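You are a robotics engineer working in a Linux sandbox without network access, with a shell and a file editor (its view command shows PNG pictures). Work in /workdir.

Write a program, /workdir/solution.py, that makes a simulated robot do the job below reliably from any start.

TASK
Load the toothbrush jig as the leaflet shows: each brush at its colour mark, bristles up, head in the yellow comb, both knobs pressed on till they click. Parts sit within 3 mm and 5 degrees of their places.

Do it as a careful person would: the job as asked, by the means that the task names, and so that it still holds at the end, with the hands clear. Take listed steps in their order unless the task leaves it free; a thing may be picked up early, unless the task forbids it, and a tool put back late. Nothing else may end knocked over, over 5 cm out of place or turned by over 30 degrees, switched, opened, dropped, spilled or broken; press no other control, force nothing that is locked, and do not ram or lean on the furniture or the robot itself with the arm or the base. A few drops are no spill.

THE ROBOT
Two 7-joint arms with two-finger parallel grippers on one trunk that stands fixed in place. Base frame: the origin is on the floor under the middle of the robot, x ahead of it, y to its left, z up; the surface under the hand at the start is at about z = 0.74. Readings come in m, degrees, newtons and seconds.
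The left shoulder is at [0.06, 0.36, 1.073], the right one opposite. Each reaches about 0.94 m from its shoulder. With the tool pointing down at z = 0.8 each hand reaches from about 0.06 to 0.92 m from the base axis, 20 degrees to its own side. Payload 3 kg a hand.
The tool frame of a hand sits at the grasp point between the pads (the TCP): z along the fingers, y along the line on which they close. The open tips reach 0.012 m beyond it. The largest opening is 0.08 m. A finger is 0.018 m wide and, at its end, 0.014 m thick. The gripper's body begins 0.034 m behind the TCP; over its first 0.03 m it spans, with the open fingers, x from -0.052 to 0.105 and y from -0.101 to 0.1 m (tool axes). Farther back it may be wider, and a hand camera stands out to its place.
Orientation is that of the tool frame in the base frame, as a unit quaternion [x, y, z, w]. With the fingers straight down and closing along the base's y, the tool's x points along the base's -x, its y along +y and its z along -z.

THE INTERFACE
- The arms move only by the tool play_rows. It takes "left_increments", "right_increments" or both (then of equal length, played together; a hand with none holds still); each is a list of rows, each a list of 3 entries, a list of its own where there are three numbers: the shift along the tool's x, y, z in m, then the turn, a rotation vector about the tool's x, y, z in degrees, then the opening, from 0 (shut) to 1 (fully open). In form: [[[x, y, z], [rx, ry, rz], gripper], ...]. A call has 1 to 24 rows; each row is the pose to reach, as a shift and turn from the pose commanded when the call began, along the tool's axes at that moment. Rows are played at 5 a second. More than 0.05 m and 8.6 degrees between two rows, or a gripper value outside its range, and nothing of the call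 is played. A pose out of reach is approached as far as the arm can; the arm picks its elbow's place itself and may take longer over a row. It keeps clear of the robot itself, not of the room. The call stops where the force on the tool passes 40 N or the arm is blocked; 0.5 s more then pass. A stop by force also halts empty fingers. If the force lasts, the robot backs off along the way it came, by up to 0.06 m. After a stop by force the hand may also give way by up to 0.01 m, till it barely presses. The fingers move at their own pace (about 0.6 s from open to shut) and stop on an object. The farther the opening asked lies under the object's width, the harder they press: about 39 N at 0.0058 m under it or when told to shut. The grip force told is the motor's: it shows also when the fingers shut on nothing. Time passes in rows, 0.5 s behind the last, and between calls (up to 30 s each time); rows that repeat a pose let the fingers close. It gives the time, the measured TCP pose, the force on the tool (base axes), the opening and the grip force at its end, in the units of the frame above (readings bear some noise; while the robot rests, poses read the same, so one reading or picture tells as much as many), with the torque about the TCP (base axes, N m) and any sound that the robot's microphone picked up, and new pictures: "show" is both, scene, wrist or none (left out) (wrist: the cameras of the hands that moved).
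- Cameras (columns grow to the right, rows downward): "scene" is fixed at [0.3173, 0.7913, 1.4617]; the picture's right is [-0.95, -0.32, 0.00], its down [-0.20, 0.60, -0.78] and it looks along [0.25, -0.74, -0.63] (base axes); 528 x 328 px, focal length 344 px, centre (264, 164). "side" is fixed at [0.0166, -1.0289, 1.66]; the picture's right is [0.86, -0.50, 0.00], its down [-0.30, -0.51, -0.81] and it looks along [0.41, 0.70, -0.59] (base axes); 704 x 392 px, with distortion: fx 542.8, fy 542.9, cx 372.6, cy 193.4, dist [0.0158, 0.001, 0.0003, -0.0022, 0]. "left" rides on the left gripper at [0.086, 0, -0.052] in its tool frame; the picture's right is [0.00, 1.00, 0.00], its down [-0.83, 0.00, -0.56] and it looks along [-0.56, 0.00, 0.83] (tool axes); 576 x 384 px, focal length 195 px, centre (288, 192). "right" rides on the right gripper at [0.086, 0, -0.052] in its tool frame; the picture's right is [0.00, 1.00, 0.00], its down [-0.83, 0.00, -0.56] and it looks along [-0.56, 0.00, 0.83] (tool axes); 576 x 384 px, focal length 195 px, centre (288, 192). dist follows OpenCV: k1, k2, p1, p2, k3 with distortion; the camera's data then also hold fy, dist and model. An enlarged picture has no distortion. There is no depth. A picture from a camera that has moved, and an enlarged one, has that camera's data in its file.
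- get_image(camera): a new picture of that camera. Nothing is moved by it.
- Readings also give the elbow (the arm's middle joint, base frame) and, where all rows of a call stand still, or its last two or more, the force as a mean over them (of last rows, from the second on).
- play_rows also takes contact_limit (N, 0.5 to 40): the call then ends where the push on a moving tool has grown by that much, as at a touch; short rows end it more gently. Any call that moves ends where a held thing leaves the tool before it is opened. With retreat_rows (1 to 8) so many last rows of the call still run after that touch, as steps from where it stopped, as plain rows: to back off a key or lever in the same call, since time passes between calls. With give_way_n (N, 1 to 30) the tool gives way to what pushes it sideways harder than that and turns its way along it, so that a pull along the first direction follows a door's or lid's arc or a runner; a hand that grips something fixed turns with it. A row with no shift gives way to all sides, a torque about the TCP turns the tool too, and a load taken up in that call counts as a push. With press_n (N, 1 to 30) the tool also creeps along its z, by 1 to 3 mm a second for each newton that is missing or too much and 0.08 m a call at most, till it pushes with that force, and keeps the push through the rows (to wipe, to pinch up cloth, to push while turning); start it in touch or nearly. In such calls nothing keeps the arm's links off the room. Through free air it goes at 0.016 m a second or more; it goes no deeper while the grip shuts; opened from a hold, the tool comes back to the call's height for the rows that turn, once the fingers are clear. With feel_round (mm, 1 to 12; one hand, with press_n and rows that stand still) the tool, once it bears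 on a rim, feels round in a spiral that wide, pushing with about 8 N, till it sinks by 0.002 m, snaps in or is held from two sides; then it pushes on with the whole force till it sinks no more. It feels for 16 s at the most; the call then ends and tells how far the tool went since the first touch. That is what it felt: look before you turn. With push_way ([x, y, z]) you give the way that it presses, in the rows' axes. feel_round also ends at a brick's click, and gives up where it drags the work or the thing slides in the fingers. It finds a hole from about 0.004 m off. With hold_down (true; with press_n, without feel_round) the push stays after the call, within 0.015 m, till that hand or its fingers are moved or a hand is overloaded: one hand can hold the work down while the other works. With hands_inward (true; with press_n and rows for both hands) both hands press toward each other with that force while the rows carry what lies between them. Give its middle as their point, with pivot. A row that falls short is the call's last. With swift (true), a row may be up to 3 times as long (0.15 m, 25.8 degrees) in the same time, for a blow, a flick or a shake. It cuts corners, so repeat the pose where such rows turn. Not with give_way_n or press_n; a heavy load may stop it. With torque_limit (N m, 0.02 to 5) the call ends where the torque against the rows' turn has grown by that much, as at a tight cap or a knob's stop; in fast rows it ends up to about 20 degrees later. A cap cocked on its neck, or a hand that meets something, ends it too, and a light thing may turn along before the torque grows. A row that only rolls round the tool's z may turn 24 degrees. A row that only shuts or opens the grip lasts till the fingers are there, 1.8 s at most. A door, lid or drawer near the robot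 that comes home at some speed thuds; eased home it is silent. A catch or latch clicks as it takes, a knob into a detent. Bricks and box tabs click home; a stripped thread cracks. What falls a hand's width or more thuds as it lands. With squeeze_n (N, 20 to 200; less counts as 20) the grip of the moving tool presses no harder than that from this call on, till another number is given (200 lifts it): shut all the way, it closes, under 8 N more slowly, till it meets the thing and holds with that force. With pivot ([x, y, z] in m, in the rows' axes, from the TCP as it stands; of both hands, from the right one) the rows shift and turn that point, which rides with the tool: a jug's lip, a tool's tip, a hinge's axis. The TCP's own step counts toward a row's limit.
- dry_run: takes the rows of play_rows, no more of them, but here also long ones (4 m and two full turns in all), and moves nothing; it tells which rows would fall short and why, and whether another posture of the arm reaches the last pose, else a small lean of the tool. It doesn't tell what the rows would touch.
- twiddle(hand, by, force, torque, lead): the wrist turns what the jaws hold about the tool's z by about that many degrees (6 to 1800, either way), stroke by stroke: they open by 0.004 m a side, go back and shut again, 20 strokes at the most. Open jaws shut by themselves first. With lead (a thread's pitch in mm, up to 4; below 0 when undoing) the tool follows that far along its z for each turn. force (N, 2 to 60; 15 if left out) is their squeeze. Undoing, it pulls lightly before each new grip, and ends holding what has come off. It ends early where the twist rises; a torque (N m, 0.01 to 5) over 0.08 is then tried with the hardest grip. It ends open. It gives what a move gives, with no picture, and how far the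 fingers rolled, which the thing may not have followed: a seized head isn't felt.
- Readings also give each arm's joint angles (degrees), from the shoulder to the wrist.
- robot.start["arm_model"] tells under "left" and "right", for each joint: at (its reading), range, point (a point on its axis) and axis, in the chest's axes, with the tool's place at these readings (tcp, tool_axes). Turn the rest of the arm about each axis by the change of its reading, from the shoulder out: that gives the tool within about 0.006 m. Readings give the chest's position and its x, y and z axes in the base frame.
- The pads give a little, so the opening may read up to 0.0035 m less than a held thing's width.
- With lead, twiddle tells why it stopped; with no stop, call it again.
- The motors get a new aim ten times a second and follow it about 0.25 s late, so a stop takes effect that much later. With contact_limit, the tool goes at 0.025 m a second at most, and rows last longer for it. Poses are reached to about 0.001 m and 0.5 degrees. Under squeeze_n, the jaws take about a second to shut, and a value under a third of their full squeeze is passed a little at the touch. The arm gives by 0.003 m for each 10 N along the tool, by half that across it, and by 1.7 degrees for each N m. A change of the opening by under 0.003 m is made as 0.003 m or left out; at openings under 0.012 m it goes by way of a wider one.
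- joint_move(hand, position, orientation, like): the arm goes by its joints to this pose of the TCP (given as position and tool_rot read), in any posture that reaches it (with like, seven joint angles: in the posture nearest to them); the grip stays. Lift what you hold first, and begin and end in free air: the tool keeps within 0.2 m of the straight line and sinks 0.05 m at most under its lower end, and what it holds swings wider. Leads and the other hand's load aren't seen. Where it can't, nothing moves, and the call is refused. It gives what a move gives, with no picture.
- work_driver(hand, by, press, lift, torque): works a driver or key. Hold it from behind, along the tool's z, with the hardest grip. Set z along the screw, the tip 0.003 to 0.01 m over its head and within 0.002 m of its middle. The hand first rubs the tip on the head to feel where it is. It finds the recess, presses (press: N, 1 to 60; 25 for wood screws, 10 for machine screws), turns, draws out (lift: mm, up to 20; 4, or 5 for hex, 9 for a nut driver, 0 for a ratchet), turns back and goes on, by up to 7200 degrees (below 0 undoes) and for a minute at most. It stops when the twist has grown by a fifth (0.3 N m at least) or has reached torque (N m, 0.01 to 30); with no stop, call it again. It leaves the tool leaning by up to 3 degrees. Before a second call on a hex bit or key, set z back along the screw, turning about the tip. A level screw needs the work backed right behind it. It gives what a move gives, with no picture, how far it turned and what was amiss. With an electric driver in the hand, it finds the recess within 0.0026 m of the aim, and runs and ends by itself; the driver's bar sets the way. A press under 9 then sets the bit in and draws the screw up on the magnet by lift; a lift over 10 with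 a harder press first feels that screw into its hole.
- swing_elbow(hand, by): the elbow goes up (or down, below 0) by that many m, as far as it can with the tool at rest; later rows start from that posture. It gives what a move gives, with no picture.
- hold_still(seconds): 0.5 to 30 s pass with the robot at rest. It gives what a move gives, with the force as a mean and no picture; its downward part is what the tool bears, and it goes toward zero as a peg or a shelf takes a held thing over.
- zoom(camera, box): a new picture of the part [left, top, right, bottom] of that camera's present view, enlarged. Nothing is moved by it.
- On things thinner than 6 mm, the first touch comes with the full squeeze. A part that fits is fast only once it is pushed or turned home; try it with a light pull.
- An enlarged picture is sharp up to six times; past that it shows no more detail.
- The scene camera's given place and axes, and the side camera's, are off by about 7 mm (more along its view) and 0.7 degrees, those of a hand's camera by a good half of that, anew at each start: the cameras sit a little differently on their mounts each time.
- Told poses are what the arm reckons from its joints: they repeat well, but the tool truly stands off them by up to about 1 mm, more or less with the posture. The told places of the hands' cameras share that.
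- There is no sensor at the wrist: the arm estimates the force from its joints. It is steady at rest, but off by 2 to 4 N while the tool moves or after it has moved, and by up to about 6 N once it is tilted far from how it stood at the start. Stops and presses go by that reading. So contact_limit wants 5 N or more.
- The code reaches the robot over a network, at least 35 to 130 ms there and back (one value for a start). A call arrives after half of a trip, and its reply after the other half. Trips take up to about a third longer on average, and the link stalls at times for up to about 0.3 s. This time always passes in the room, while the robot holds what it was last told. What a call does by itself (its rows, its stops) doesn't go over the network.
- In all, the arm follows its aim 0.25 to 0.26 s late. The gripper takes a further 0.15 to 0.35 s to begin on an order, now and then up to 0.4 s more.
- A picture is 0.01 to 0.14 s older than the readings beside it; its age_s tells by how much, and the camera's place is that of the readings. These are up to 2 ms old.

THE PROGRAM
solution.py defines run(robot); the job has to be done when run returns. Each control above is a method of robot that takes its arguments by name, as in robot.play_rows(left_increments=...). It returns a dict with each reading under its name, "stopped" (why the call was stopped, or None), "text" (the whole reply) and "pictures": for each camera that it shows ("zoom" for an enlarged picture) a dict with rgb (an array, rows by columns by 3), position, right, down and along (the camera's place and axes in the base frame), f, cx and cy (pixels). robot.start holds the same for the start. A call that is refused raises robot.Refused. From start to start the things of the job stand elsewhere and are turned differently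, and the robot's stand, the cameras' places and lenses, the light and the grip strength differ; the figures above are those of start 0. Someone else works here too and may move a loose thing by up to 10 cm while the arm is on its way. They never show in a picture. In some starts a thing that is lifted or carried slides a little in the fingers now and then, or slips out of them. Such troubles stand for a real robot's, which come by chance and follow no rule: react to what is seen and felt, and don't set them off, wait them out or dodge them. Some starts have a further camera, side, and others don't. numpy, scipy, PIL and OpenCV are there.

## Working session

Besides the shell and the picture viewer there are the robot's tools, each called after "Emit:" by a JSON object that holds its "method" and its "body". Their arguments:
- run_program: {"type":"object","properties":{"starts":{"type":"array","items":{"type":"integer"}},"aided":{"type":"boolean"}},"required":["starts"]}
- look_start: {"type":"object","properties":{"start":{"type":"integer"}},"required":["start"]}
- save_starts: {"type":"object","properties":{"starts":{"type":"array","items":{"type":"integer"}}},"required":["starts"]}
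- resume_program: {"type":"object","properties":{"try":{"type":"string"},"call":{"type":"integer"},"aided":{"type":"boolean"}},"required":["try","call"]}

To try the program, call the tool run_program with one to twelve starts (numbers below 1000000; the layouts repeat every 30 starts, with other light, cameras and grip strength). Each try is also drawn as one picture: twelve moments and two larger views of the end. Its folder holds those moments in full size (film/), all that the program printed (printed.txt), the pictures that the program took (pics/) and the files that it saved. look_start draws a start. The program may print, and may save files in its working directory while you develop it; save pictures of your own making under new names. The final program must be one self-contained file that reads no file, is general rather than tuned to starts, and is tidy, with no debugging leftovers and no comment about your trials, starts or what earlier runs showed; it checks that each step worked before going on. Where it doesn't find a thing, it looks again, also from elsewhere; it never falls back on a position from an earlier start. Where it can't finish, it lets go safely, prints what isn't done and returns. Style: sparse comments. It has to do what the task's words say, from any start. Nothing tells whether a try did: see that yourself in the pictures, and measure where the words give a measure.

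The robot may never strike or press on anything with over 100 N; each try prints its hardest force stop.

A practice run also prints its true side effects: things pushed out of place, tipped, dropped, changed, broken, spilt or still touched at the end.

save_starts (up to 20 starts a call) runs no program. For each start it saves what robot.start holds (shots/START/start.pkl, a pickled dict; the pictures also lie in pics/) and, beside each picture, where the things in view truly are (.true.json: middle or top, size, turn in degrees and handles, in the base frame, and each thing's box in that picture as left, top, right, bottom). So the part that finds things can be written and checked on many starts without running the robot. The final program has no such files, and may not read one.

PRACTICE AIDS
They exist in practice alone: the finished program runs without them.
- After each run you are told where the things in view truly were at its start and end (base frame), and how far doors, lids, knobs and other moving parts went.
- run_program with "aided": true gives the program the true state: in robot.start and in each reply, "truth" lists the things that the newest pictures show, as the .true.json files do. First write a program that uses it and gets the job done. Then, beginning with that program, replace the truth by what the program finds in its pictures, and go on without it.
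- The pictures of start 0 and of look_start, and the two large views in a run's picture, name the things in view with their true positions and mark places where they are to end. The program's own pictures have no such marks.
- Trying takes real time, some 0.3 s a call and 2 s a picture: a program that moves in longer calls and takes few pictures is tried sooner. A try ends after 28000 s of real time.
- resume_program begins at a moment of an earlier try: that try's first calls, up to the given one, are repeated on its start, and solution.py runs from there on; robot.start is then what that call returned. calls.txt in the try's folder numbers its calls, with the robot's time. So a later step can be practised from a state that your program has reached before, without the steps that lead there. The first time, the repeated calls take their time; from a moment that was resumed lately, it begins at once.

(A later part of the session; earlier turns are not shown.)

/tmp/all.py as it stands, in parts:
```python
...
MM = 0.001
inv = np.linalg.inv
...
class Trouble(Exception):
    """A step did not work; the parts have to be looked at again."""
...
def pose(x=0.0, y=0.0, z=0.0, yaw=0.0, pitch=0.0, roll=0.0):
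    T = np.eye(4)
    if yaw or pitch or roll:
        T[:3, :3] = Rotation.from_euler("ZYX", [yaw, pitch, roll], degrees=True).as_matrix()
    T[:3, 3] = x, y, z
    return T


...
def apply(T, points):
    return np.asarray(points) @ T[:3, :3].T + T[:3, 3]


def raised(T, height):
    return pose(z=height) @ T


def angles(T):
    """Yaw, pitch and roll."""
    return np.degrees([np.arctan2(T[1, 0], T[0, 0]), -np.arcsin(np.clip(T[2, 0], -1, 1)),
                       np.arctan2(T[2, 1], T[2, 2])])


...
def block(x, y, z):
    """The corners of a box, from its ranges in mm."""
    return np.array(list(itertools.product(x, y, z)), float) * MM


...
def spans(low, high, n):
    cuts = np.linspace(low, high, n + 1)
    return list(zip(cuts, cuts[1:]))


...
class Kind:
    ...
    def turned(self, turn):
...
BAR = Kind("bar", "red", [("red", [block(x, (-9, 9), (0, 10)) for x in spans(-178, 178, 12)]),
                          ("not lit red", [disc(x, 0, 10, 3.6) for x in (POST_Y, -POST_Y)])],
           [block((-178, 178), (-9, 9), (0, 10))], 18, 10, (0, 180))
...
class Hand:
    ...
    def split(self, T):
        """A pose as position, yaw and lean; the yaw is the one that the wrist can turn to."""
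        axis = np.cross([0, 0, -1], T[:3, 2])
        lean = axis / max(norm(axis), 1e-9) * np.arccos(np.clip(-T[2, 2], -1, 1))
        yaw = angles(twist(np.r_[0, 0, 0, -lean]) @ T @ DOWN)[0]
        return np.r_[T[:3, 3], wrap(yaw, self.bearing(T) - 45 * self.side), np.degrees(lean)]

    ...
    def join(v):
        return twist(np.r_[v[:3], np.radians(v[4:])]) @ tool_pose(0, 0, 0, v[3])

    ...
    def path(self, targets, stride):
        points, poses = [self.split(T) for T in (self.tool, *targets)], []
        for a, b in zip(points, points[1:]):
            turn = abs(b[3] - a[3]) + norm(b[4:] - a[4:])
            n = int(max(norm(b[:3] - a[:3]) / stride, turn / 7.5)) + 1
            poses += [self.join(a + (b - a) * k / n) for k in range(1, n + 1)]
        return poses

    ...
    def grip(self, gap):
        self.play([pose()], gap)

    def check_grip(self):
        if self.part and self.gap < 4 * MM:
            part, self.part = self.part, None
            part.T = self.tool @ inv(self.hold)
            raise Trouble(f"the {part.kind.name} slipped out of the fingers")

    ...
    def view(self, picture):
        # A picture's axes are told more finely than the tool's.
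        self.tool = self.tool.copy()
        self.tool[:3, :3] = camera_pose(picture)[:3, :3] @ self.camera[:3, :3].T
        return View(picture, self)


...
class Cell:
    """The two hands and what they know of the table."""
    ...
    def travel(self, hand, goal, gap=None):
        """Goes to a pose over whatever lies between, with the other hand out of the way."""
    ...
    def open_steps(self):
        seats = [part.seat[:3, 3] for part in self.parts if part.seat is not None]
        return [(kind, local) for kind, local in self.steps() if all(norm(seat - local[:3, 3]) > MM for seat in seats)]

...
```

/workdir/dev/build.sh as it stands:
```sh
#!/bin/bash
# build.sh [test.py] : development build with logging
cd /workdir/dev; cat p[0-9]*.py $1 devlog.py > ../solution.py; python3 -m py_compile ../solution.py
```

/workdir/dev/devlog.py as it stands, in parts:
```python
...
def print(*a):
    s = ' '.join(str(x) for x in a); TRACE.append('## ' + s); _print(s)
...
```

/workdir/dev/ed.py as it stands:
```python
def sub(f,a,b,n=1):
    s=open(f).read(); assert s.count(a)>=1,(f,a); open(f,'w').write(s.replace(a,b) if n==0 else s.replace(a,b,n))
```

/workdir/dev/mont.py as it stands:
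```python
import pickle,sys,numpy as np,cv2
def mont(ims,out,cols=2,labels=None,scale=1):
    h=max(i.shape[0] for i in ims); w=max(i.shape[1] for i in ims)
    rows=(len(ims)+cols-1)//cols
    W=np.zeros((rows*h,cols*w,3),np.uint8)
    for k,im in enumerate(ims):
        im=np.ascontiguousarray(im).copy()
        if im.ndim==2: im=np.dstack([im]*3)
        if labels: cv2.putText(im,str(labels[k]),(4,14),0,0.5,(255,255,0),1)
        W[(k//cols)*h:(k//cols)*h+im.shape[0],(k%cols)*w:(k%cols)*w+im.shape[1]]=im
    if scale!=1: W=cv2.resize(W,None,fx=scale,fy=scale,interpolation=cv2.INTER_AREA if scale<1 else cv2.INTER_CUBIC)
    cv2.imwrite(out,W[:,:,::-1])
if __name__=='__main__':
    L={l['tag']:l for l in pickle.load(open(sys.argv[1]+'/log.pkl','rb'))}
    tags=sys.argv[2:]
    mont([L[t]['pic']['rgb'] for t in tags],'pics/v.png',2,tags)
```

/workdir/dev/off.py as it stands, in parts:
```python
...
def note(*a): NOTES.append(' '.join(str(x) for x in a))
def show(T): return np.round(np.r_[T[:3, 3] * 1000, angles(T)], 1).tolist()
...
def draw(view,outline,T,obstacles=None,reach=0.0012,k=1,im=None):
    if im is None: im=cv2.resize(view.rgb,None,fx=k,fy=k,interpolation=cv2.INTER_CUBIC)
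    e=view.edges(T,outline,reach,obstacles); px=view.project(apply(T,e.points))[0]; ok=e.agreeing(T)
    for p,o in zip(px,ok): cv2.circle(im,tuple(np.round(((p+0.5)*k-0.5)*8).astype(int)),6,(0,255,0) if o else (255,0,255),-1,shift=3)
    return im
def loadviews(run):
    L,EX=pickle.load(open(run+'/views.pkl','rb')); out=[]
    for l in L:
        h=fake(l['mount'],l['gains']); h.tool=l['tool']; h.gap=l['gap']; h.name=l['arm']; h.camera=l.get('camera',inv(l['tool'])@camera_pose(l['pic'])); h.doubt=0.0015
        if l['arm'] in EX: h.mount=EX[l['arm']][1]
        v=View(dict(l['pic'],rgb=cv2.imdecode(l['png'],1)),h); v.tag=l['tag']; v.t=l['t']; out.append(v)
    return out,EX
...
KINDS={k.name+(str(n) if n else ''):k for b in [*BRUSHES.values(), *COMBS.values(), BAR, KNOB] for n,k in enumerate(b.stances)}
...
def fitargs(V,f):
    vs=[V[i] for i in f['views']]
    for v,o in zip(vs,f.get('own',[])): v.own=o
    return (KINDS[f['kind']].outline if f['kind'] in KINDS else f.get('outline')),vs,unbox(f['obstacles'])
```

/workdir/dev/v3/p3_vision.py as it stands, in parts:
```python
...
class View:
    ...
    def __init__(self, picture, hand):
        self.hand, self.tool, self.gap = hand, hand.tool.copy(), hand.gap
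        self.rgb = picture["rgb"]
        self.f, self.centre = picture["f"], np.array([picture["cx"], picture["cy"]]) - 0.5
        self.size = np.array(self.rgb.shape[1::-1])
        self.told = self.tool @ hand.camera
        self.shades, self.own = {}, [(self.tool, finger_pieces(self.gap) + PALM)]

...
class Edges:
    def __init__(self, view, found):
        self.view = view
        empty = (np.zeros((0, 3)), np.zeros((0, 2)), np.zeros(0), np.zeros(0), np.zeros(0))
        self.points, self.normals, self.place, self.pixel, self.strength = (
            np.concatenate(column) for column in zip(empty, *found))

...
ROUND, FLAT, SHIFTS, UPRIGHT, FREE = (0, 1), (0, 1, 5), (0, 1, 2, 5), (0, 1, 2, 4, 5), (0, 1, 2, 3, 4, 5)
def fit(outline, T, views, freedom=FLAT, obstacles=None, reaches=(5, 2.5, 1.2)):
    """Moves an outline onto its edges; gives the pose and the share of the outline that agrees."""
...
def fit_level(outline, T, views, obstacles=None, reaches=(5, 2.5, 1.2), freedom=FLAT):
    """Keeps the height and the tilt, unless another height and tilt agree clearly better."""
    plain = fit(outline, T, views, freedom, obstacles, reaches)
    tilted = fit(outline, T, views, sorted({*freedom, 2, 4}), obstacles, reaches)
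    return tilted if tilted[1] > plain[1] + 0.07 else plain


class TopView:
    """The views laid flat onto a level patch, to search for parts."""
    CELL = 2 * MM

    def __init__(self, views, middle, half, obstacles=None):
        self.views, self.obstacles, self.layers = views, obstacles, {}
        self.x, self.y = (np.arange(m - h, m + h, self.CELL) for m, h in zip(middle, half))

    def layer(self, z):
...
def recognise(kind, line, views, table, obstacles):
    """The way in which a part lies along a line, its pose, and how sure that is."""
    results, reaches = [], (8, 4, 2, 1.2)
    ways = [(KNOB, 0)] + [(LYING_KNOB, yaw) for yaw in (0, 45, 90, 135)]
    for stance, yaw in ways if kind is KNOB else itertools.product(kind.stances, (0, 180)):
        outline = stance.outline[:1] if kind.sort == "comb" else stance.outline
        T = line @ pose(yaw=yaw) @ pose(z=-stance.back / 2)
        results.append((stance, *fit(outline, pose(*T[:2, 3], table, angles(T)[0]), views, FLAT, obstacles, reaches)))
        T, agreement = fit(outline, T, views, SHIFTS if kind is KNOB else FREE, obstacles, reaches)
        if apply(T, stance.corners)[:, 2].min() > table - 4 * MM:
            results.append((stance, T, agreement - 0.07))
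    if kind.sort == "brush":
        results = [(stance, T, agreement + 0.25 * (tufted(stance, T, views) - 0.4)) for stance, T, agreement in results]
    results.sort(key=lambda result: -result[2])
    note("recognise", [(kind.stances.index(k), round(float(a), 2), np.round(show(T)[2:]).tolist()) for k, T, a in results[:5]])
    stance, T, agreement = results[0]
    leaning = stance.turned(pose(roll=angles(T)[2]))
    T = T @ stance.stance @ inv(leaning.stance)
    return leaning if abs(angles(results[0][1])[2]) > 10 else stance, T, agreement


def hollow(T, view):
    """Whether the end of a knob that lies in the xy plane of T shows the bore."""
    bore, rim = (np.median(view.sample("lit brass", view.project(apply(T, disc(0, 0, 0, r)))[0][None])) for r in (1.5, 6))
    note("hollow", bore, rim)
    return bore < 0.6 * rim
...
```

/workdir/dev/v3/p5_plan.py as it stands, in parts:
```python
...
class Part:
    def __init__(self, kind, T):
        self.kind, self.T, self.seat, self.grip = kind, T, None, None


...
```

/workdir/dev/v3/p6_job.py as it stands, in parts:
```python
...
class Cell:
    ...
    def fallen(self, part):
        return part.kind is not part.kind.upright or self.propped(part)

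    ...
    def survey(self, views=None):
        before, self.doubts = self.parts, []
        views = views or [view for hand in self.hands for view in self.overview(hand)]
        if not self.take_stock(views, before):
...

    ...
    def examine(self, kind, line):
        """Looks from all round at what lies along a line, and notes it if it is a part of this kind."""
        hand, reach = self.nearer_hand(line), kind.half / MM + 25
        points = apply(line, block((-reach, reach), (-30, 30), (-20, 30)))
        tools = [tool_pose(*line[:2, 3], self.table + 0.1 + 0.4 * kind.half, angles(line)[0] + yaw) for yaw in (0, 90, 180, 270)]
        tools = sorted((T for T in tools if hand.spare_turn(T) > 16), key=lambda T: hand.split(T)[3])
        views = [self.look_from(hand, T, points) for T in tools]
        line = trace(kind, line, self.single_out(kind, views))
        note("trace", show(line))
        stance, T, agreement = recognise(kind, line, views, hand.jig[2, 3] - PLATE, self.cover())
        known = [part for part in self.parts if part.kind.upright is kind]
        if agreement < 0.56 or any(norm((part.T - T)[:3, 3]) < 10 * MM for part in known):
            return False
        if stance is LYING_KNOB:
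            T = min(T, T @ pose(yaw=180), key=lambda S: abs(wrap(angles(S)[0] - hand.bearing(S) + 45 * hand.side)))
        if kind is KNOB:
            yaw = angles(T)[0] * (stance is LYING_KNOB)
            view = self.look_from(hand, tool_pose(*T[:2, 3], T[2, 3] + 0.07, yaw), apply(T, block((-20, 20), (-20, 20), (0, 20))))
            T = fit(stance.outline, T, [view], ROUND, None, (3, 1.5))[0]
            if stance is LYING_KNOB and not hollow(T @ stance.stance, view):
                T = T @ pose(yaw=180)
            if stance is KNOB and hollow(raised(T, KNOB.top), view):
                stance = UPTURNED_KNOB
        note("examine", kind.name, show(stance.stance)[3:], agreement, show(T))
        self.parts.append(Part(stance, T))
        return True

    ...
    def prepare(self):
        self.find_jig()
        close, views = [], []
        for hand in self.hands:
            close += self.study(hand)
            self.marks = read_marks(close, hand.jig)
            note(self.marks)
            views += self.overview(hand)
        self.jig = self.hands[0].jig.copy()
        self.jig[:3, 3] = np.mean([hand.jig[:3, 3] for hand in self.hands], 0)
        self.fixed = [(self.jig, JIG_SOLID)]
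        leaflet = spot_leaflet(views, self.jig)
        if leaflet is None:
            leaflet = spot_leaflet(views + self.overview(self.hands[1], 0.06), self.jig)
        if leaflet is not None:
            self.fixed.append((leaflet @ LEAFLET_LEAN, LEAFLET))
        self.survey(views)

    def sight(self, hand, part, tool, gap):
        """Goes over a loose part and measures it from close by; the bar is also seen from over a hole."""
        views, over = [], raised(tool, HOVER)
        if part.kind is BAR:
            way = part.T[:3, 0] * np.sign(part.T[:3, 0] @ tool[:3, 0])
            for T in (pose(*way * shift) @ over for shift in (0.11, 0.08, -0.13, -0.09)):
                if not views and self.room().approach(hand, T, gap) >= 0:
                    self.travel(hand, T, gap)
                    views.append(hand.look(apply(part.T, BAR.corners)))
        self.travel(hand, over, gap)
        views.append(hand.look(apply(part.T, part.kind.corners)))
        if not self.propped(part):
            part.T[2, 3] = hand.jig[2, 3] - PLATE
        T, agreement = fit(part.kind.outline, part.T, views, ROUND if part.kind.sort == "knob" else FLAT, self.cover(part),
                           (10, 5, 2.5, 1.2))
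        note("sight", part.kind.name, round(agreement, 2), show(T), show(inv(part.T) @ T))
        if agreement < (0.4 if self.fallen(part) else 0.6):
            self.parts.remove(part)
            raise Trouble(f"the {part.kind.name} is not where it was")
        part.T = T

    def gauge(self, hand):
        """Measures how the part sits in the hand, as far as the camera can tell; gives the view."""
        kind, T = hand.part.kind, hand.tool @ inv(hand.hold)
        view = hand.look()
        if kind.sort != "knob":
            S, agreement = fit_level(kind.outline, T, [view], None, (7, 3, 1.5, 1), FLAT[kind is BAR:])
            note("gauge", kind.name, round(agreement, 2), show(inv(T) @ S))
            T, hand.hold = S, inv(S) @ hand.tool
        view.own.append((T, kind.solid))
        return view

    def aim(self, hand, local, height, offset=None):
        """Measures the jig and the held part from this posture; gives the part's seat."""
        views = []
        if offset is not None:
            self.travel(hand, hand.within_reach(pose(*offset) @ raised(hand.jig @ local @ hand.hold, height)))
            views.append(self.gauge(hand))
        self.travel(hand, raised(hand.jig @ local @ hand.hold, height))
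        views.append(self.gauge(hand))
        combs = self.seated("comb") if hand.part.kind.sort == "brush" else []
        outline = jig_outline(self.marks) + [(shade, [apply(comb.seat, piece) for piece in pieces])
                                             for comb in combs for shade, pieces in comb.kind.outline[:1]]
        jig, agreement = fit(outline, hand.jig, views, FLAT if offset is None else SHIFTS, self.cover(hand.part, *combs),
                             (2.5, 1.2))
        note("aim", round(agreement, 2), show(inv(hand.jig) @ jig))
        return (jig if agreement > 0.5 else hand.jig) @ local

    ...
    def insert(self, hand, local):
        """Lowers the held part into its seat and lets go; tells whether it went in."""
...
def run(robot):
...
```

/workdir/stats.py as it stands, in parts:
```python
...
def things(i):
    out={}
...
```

View /workdir/pics/v.png

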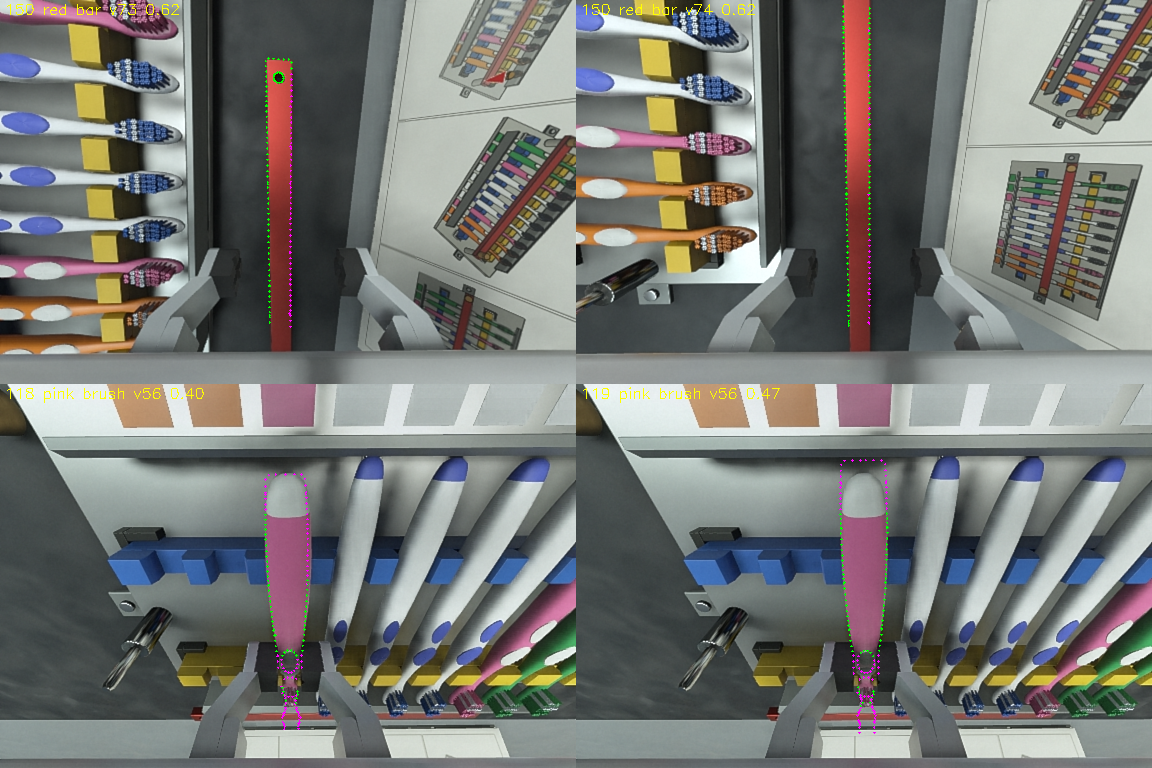

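```bash
cd /workdir/dev; grep -n 'gauge pink brush 0.47' ../runs/034_start49/trace.txt | cut -c1-50; n=$(grep -n 'gauge pink brush 0.47' ../runs/034_start49/trace.txt | cut -d: -f1); sed -n "$((n-10)),$((n+14))p" ../runs/034_start49/trace.txt | sed -E 's/ q \[[^]]*\]//; s/, /,/g' | cut -c1-200; grep -h '^#  gauge' ../runs/03[234]*/trace.txt | awk '{k=$3" "$4; n[k]++; s[k]+=$5; if($5<0.62)l[k]=l[k]" "$5} END{for(k in n)print k,n[k],s[k]/n[k],l[k]}'
```

```text
241:#  gauge pink brush 0.47 [-7.37, 0.2, 2.19, 0.
322.1 r [675.8,-93.4,835.1] [-0.1,-0.1,0.0] gap 45.2 grip 0.1 F [-0.1,0.2,-1.7] M [-0.11,-0.2,0.09] v54 
#  check white brush 0.95 [-0.11,0.83,0.0,-0.0,-0.0,0.0]
#  direct pink brush right -8 0 0 0.025
325.1 r [804.4,-373.5,809.0] [-57.7,0.1,0.1] gap 45.2 grip 0.0 F [-1.4,1.4,-2.5] M [-0.09,-0.16,0.13] v55 
#  sight pink brush 0.87 [808.36,-379.63,741.32,-56.44,-0.0,0.0] [-0.25,-0.09,0.0,1.48,-0.0,0.0]
326.7 r [803.8,-372.7,777.6] [-56.7,0.1,-0.1] gap 25.2 grip 0.1 F [-1.3,0.2,-2.0] M [-0.04,0.04,0.13] v56 
328.4 r [803.8,-372.8,754.3] [-56.2,0.1,-0.1] gap 25.2 grip 0.0 F [-2.7,0.2,-2.1] M [-0.14,-0.29,0.18] v56 
329.6 r [803.8,-372.8,754.4] [-56.2,0.1,-0.1] gap 11.2 grip 30.8 F [-2.7,0.1,-2.0] M [-0.12,-0.28,0.17] v56 
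330.9 r [803.7,-372.5,794.5] [-56.2,0.1,-0.1] gap 11.1 grip 30.4 F [-1.6,0.4,-0.6] M [-0.03,-0.27,-0.04] v56 
333.9 r [674.6,-122.4,801.5] [-0.3,-0.1,-0.2] gap 11.1 grip 30.9 F [-0.2,0.2,-1.4] M [0.06,-0.18,0.04] v56 
#  gauge pink brush 0.47 [-7.37,0.2,2.19,0.86,1.5,-0.0]
#  aim 0.75 [0.46,0.59,0.0,0.17,-0.0,0.0]
335.2 r [680.0,-123.2,792.2] [-0.2,-0.1,-1.1] gap 11.1 grip 30.5 F [-9.6,0.1,4.8] M [-0.04,-0.2,0.06] v57 
336.3 r [679.9,-121.9,790.5] [-0.7,-0.0,-1.0] gap 11.1 grip 30.8 F [-15.0,-1.4,6.6] M [-0.03,0.01,0.1] v57 
337.3 r [679.6,-122.0,787.8] [-0.6,-0.2,-1.0] gap 11.1 grip 31.3 F [-2.3,1.4,-1.0] M [-0.19,-0.33,0.0] v57 stopped in row 1 (right hand): the force on the tool changed by as much as was asked; the com
#  off [-2.68,0.51,9.6,0.03,0.38,-0.15]
338.7 r [680.1,-121.9,813.2] [-0.6,-0.2,-1.0] gap 11.1 grip 31.4 F [-1.2,0.8,-2.9] M [-0.06,-0.22,-0.11] v57 
340.1 r [681.7,-122.7,800.5] [-0.6,0.1,-1.5] gap 11.1 grip 31.3 F [-2.9,0.8,0.4] M [-0.11,-0.35,0.06] v57 
#  gauge pink brush 0.89 [6.75,-0.36,-5.73,-0.76,-0.59,0.01]
#  aim 0.72 [0.74,0.53,0.0,0.08,-0.0,0.0]
341.4 r [676.0,-122.9,797.9] [-0.1,-0.3,-0.9] gap 11.1 grip 30.8 F [-1.9,1.1,-0.4] M [0.04,-0.17,-0.02] v58 
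342.9 r [675.7,-122.0,784.1] [-0.1,-0.0,-0.8] gap 11.1 grip 31.0 F [-1.1,1.6,0.2] M [-0.09,-0.16,0.02] v58 stopped in row 2 (right hand): the force on the tool changed by as much as was asked; the com
#  off [-0.08,0.37,0.1,-0.13,0.02,0.13]
344.1 r [675.7,-122.0,784.1] [-0.1,-0.0,-0.8] gap 15.1 grip 0.1 F [-2.6,1.1,-0.8] M [-0.03,-0.39,-0.04] v58 
345.5 r [675.6,-121.9,808.5] [-0.1,-0.0,-0.8] gap 15.1 grip 0.2 F [-3.7,1.5,-2.0] M [-0.17,-0.4,-0.1] v58 
white brush 93 0.836667 
green brush 50 0.8582 
orange brush 44 0.901591 
yellow comb 83 0.857952 
pink brush 52 0.869615  0.47
red bar 54 0.966667 
blue comb 44 0.841591 
```

```bash
cd /workdir/dev; cat > /tmp/e.py <<'E'
import sys; sys.path.insert(0,'/workdir/dev')
from ed import sub
sub('p3_vision.py','''class TopView:''','''def fit_held(kind, T, view):
    """The pose of a held part, which may have slid or swung between the pads."""
    reaches = (7, 3, 1.5, 1)
    best = fit_level(kind.outline, T, [view], None, reaches, FLAT[kind is BAR:])
    for pitch, z in itertools.product((0, 7, -7, 15, -15), (0.0, 5 * MM, -4 * MM)):
        if best[1] < 0.78:
            slid = view.tool @ pose(z=z, pitch=pitch) @ inv(view.tool) @ T
            other = fit(kind.outline, slid, [view], UPRIGHT[kind is BAR:], None, reaches)
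            best = other if other[1] > best[1] + 0.07 else best
    return best


class TopView:''')
sub('p6_job.py','''            S, agreement = fit_level(kind.outline, T, [view], None, (7, 3, 1.5, 1), FLAT[kind is BAR:])
''','''            S, agreement = fit_held(kind, T, view)
''')
E
python3 /tmp/e.py; cat > /tmp/g.py <<'E'
import sys; sys.path.insert(0,'/workdir/dev')
from off import *
from multiprocessing import Pool
def job(run):
    V,EX=loadviews(run); out=[]; rng=np.random.default_rng(1)
    for i,f in enumerate(EX['fits']):
        if tuple(f['reaches'])==(7,3,1.5,1) and len(f['freedom'])<=3:
            O,vs,ob=fitargs(V,f); k=KINDS[f['kind']]; v=vs[0]
            if k.sort=='comb': O=k.outline
            S0,a0=fit_held(k,f['T'],v)
            old=max(f['a'],EX['fits'][i+1]['a'])
            d=pose(rng.uniform(-3,3)*MM,0,rng.uniform(-6,1)*MM,pitch=rng.choice([0,1])*rng.uniform(-16,16))
            T=v.tool@d@inv(v.tool)@S0
            S1,a1=fit_level(k.outline,T,[v],None,(7,3,1.5,1),FLAT[k is BAR:]); t=time.time(); S2,a2=fit_held(k,T,v); t=time.time()-t
            e=lambda S: np.abs(apply(S,k.corners)-apply(S0,k.corners)).max(0)*1000
            out.append((run[-7:],i,k.name,old,a0,np.abs(apply(f['S'],k.corners)-apply(S0,k.corners)).max()*1000,a1,e(S1),a2,e(S2),t))
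    return out
with Pool(6) as p: R=sum(p.map(job,sorted(glob.glob('/workdir/runs/034_*'))),[])
pickle.dump(R,open('/tmp/g.pkl','wb'))
for name in sorted({r[2] for r in R}):
    Q=[r for r in R if r[2]==name]
    bad=lambda e: e[0]>2.2 or e[1]>1.5 or e[2]>5
    print(name,len(Q),'changed',[(r[0],r[1],round(r[3],2),round(r[4],2),round(r[5],1)) for r in Q if r[4]>r[3]+0.01],'bad old',sum(bad(r[7]) for r in Q),'bad new',sum(bad(r[9]) for r in Q),[(round(r[8],2),np.round(r[9]).astype(int).tolist()) for r in Q if bad(r[9])][:7],'t',round(max(r[10] for r in Q),1))
E
nproc; OMP_NUM_THREADS=1 timeout 550 python3 /tmp/g.py 2>&1 | sed 's/np.float64//g'
```

```text
2
multiprocessing.pool.RemoteTraceback: 
"""
Traceback (most recent call last):
  File "/tmp/g.py", line 8, in job
    O,vs,ob=fitargs(V,f); k=KINDS[f['kind']]; v=vs[0]
                            ~~~~~^^^^^^^^^^^
KeyError: 'jig'
"""

The above exception was the direct cause of the following exception:

Traceback (most recent call last):
  File "/tmp/g.py", line 18, in <module>
    with Pool(6) as p: R=sum(p.map(job,sorted(glob.glob('/workdir/runs/034_*'))),[])
                             ~~~~~^^^^^^^^^^^^^^^^^^^^^^^^^^^^^^^^^^^^^^^^^^^^^^
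KeyError: 'jig'
```

```bash
cd /workdir/dev; sed -i "s/and len(f\['freedom'\])<=3:/and len(f['freedom'])<=3 and f['kind'] in KINDS:/; s/Pool(6)/Pool(2)/" /tmp/g.py; OMP_NUM_THREADS=1 timeout 570 python3 /tmp/g.py 2>&1 | sed 's/np.float64//g'
```

```text
blue comb 16 changed [] bad old 0 bad new 0 [] t 0.1
green brush 19 changed [] bad old 4 bad new 3 [((0.87), [2, 0, 3]), ((0.88), [1, 0, 6]), ((0.86), [1, 2, 3])] t 1.1
orange brush 16 changed [] bad old 5 bad new 2 [((0.86), [1, 0, 5]), ((0.81), [4, 1, 9])] t 0.2
pink brush 17 changed [('start49', 118, (0.47), (0.72), (27.4))] bad old 4 bad new 0 [] t 0.7
red bar 24 changed [('start49', 156, (0.66), (0.73), (4.0))] bad old 13 bad new 13 [((0.98), [0, 2, 3]), ((1.0), [0, 1, 8]), ((1.0), [0, 2, 3]), ((0.7), [0, 3, 1]), ((1.0), [0, 2, 1]), ((1.0), [0, 2, 3]), ((0.99), [0, 2, 4])] t 0.4
white brush 32 changed [] bad old 2 bad new 2 [((0.7), [2, 0, 8]), ((0.62), [2, 1, 17])] t 0.7
yellow comb 33 changed [('start49', 68, (0.82), (0.83), (2.5))] bad old 6 bad new 4 [((0.93), [0, 3, 2]), ((0.75), [1, 2, 2]), ((0.82), [0, 2, 2]), ((0.93), [0, 1, 13])] t 0.8
```

```bash
cd /workdir/dev; cat > /tmp/z.py <<'E'
import sys; sys.path.insert(0,'/workdir/dev')
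from off import *
V,EX=loadviews('/workdir/runs/034_start49')
ims=[];lab=[]
f=EX['fits'][118]; O,vs,ob=fitargs(V,f); v=vs[0]; k=KINDS[f['kind']]
S,a=fit_held(k,f['T'],v); print(a,show(inv(f['T'])@S))
for pitch,z in itertools.product((0,7,-7,15,-15,25,-25),(0,5*MM,-4*MM)):
    s,b=fit(k.outline,v.tool @ pose(z=z, pitch=pitch) @ inv(v.tool)@f['T'],[v],UPRIGHT,None,(7,3,1.5,1))
    if b>0.55: print(pitch,z,round(b,2),show(inv(f['T'])@s))
ims.append(draw(v,O,S,k=2)[100:768,350:800].copy()); lab.append('new')
g=[g for g in EX['fits'][120:126] if g['kind']==f['kind']][1]; O,vs,ob=fitargs(V,g)
ims.append(draw(vs[0],O,g['S'],k=2)[100:768,350:800].copy()); lab.append('second')
mont(ims,'/workdir/pics/v.png',2,lab)
E
python3 /tmp/z.py
```

```text
0.7246376811594203 [0.3, 0.1, -6.8, 0.7, 12.4, 0.2]
7 0 0.63 [2.6, 0.6, -2.8, 1.1, 9.2, 0.1]
7 0.005 0.68 [0.6, 0.2, -6.3, 0.8, 11.9, 0.1]
7 -0.004 0.62 [2.6, 0.7, -2.5, 1.2, 9.1, 0.1]
15 0 0.72 [0.3, 0.1, -6.8, 0.7, 12.4, 0.2]
15 0.005 0.73 [0.2, 0.1, -7.0, 0.7, 12.5, 0.2]
15 -0.004 0.77 [0.3, 0.1, -6.7, 0.7, 12.3, 0.2]
```

View /workdir/pics/v.png

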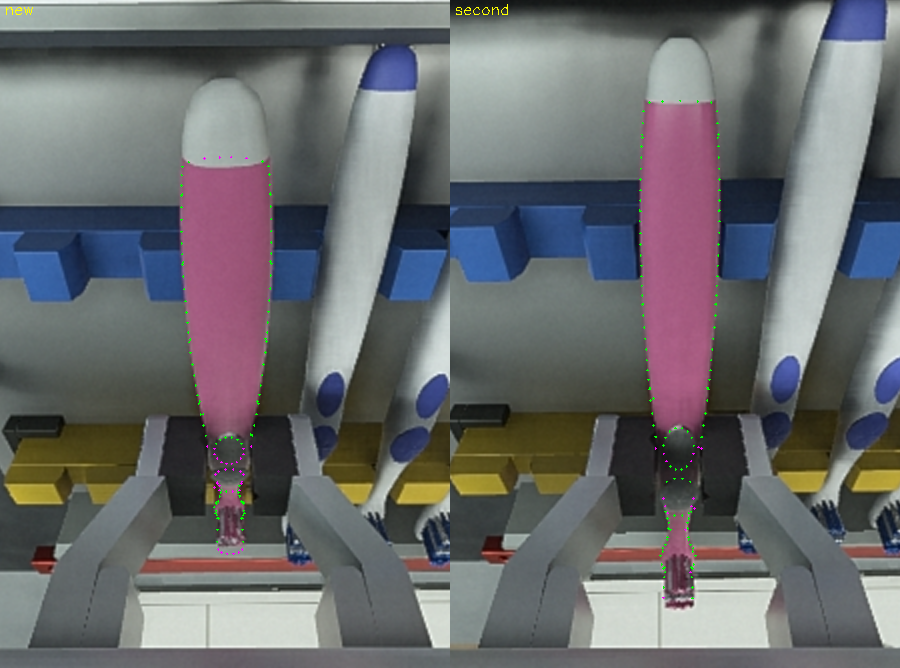

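```bash
cd /workdir/dev; cat > /tmp/h.py <<'E'
import sys; sys.path.insert(0,'/workdir/dev')
from off import *
from multiprocessing import Pool
H=(0,0.25,0.5)
def job(run):
    V,EX=loadviews(run); out=[]
    for i,f in enumerate(EX['fits']):
        if f['kind']=='red bar' and len(f['freedom'])<=3 and tuple(f['reaches']) in((10,5,2.5,1.2),(7,3,1.5,1),(5,2.5,1.2)):
            O,vs,ob=fitargs(V,f); r=[]
            for h in H:
                o=[("red", [block(x, (-9-h, 9+h), (0, 10+h/2)) for x in spans(-178-h, 178+h, 12)]),O[1]]
                r.append(fit(o,f['T'],vs,f['freedom'],ob,f['reaches'])[1])
            out.append((f['reaches'][0],*r))
    return out
with Pool(2) as p: R=np.array(sum(p.map(job,sorted(glob.glob('/workdir/runs/03[34]_*'))),[]))
for k in (10,7,5):
    Q=R[R[:,0]==k][:,1:]; print(k,len(Q),Q.mean(0),np.sort(Q,0)[:5].T.tolist().__repr__()[:0],np.sort(Q,0)[:6].T.round(2).tolist())
E
OMP_NUM_THREADS=1 timeout 570 python3 /tmp/h.py
```

```text
10 44 [0.904 0.922 0.899]  [[0.62, 0.66, 0.7, 0.7, 0.7, 0.73], [0.61, 0.7, 0.72, 0.73, 0.74, 0.75], [0.54, 0.57, 0.61, 0.64, 0.65, 0.71]]
7 40 [0.956 0.903 0.681]  [[0.66, 0.7, 0.75, 0.75, 0.78, 0.81], [0.59, 0.63, 0.64, 0.69, 0.75, 0.76], [0.43, 0.47, 0.51, 0.52, 0.55, 0.57]]
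5 16 [0.961 0.966 0.935]  [[0.95, 0.95, 0.95, 0.95, 0.95, 0.95], [0.93, 0.96, 0.96, 0.96, 0.96, 0.96], [0.78, 0.82, 0.93, 0.93, 0.94, 0.94]]
```

```bash
cd /workdir/dev; cat > /tmp/e.py <<'E'
import sys; sys.path.insert(0,'/workdir/dev')
from ed import sub
sub('p3_vision.py','''    stance, T, agreement = results[0]
    leaning = stance.turned(pose(roll=angles(T)[2]))
    T = T @ stance.stance @ inv(leaning.stance)
    return leaning if abs(angles(results[0][1])[2]) > 10 else stance, T, agreement
''','''    stance, T, agreement = results[0]
    yaw, pitch, roll = angles(T)
    leaning = stance.turned(pose(roll=roll))
    T = T @ stance.stance @ inv(leaning.stance)
    if abs(roll) > 15:
        return leaning, T, agreement
    if abs(pitch) < 0.7 and T[2, 3] < table + 4.5 * MM:
        T = pose(*T[:2, 3], table, yaw)
    return stance, T, agreement
''')
sub('p5_plan.py','''    def __init__(self, kind, T):
        self.kind, self.T, self.seat, self.grip = kind, T, None, None
''','''    def __init__(self, kind, T, examined=False):
        self.kind, self.T, self.examined, self.seat, self.grip = kind, T, examined, None, None
''')
sub('p6_job.py','self.parts.append(Part(stance, T))','self.parts.append(Part(stance, T, examined=True))')
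sub('p6_job.py','agreement < (0.4 if self.fallen(part) else 0.6)','agreement < (0.45 if part.examined else 0.6)')
sub('p6_job.py','''    def gauge(self, hand):
''','''    def gauge(self, hand, least=0.0):
''')
sub('p6_job.py','''            T, hand.hold = S, inv(S) @ hand.tool
''','''            if agreement < least:
                raise Trouble(f"the {kind.name} sits badly in the fingers")
            if agreement > 0.45:
                T, hand.hold = S, inv(S) @ hand.tool
''')
sub('p6_job.py','''        views.append(self.gauge(hand))
        combs''','''        views.append(self.gauge(hand, 0.5))
        combs''')
sub('p6_job.py','''        self.survey(views)

''','''        with contextlib.suppress(Trouble):
            self.survey(views)

''')
E
python3 /tmp/e.py; cd ../runs; for r in 02[89]* 03[0-4]*; do grep -q 'slipped' $r/trace.txt 2>/dev/null && awk -v r=$r '/slipped/{print r, prev; print "   ",$0; f=1} /^#  (direct|relay)/{d=$0} !/^#/{prev=$1" "$2" "$3$4$5} /^#  examine/&&f{print "   ",$0; f=0}' $r/trace.txt | cut -c1-150; done
```

```text
029_start18 276.9 l [640.0,154.0,838.6]
    ## Looking again: the white brush slipped out of the fingers.
    #  examine white brush [0.0, -0.0, 0.0] 0.8762 [635.56, 198.5, 744.14, 69.5, 3.73, 0.0]
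029_start21 236.0 l [579.4,-39.9,840.4]
    ## Looking again: the white brush slipped out of the fingers.
    #  examine white brush [0.0, -0.0, 90.0] 0.8437 [532.32, -44.72, 739.71, -85.78, -0.0, 0.0]
032_start15 405.8 r [866.2,-175.1,780.7]
    ## Looking again: the pink brush slipped out of the fingers.
    #  examine pink brush [0.0, -0.0, 0.0] 0.9012 [924.64, -229.02, 740.85, -43.02, -0.0, 0.0]
032_start24 89.0 r [534.1,60.7,795.0]
    ## Looking again: the blue comb slipped out of the fingers.
    #  examine blue comb [0.0, -0.0, 0.0] 0.852 [532.45, 61.51, 740.26, 88.39, -0.0, 0.0]
032_start24 480.7 r [807.1,-250.9,840.7]
    ## Looking again: the pink brush slipped out of the fingers.
    #  examine pink brush [0.0, -0.0, 0.0] 0.8783 [820.49, -261.64, 741.15, 111.87, -0.0, 0.0]
033_start34 363.8 l [517.1,-187.4,793.3]
    ## Looking again: the white brush slipped out of the fingers.
    #  examine white brush [0.0, -0.0, -90.0] 0.9373 [504.44, -180.4, 740.55, 96.52, -0.0, 0.0]
033_start42 144.4 l [510.2,78.7,806.6]
    ## Looking again: the yellow comb slipped out of the fingers.
    #  examine yellow comb [0.0, -0.0, 0.0] 0.8587 [449.28, 57.83, 739.39, 90.19, -0.0, 0.0]
034_start49 563.3 r [686.9,-215.4,867.8]
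    ## Looking again: the brass knob slipped out of the fingers.
    #  examine brass knob [0.0, 90.0, 0.0] 0.8872 [641.18, -239.27, 741.32, -90.14, -0.0, 0.0]
034_start56 137.1 l [606.1,62.9,822.7]
    ## Looking again: the yellow comb slipped out of the fingers.
    #  examine yellow comb [0.0, -0.0, 90.0] 0.7965 [528.91, 19.05, 740.85, -90.37, 0.11, 0.0]
034_start56 352.5 l [592.1,23.8,810.6]
    ## Looking again: the green brush slipped out of the fingers.
    #  examine green brush [0.0, -0.0, 79.15] 0.8048 [498.77, 0.95, 739.24, -82.36, -0.25, 0.0]
```

```bash
cd /workdir/dev; cat > t_fail.py <<'E'


_aim, _check, _prep = Cell.aim, Cell.check, Cell.prepare
FAULT = {}
def prep2(self):
    _prep(self)
    rng = FAULT['rng'] = np.random.default_rng(int(self.jig[0, 3] * 1e8))
    FAULT['drop'] = {15 - int(rng.integers(2)), int(rng.integers(8, 13)), int(rng.integers(4, 8)), int(rng.integers(1, 4))}
    FAULT['back'] = {15 - int(rng.integers(2)), int(rng.integers(4, 14)), 3}
    print('faults', FAULT['drop'], FAULT['back'])
def aim2(self, hand, local, height, offset=None):
    n = len(self.open_steps())
    if n in FAULT['drop']:
        FAULT['drop'].remove(n)
        goal = raised(hand.jig @ local @ hand.hold, height); a, b = hand.split(hand.tool), hand.split(goal)
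        T = hand.join(a + (b - a) * FAULT['rng'].uniform(0.45, 0.8)); T[2, 3] = max(goal[2, 3], self.table + 0.085)
        self.travel(hand, T); note('DROP', hand.part.kind.name, show(hand.tool @ inv(hand.hold)))
        hand.grip(0.035); hand.grip(0.0); hand.check_grip()
    return _aim(self, hand, local, height, offset)
def check2(self, hand, part):
    ok = _check(self, hand, part); n = len(self.open_steps())
    if n in FAULT['back']:
        FAULT['back'].remove(n); note('BACK', part.kind.name); return False
    return ok
Cell.aim, Cell.check, Cell.prepare = aim2, check2, prep2
E
./build.sh t_fail.py
```

```text
(no output)
```

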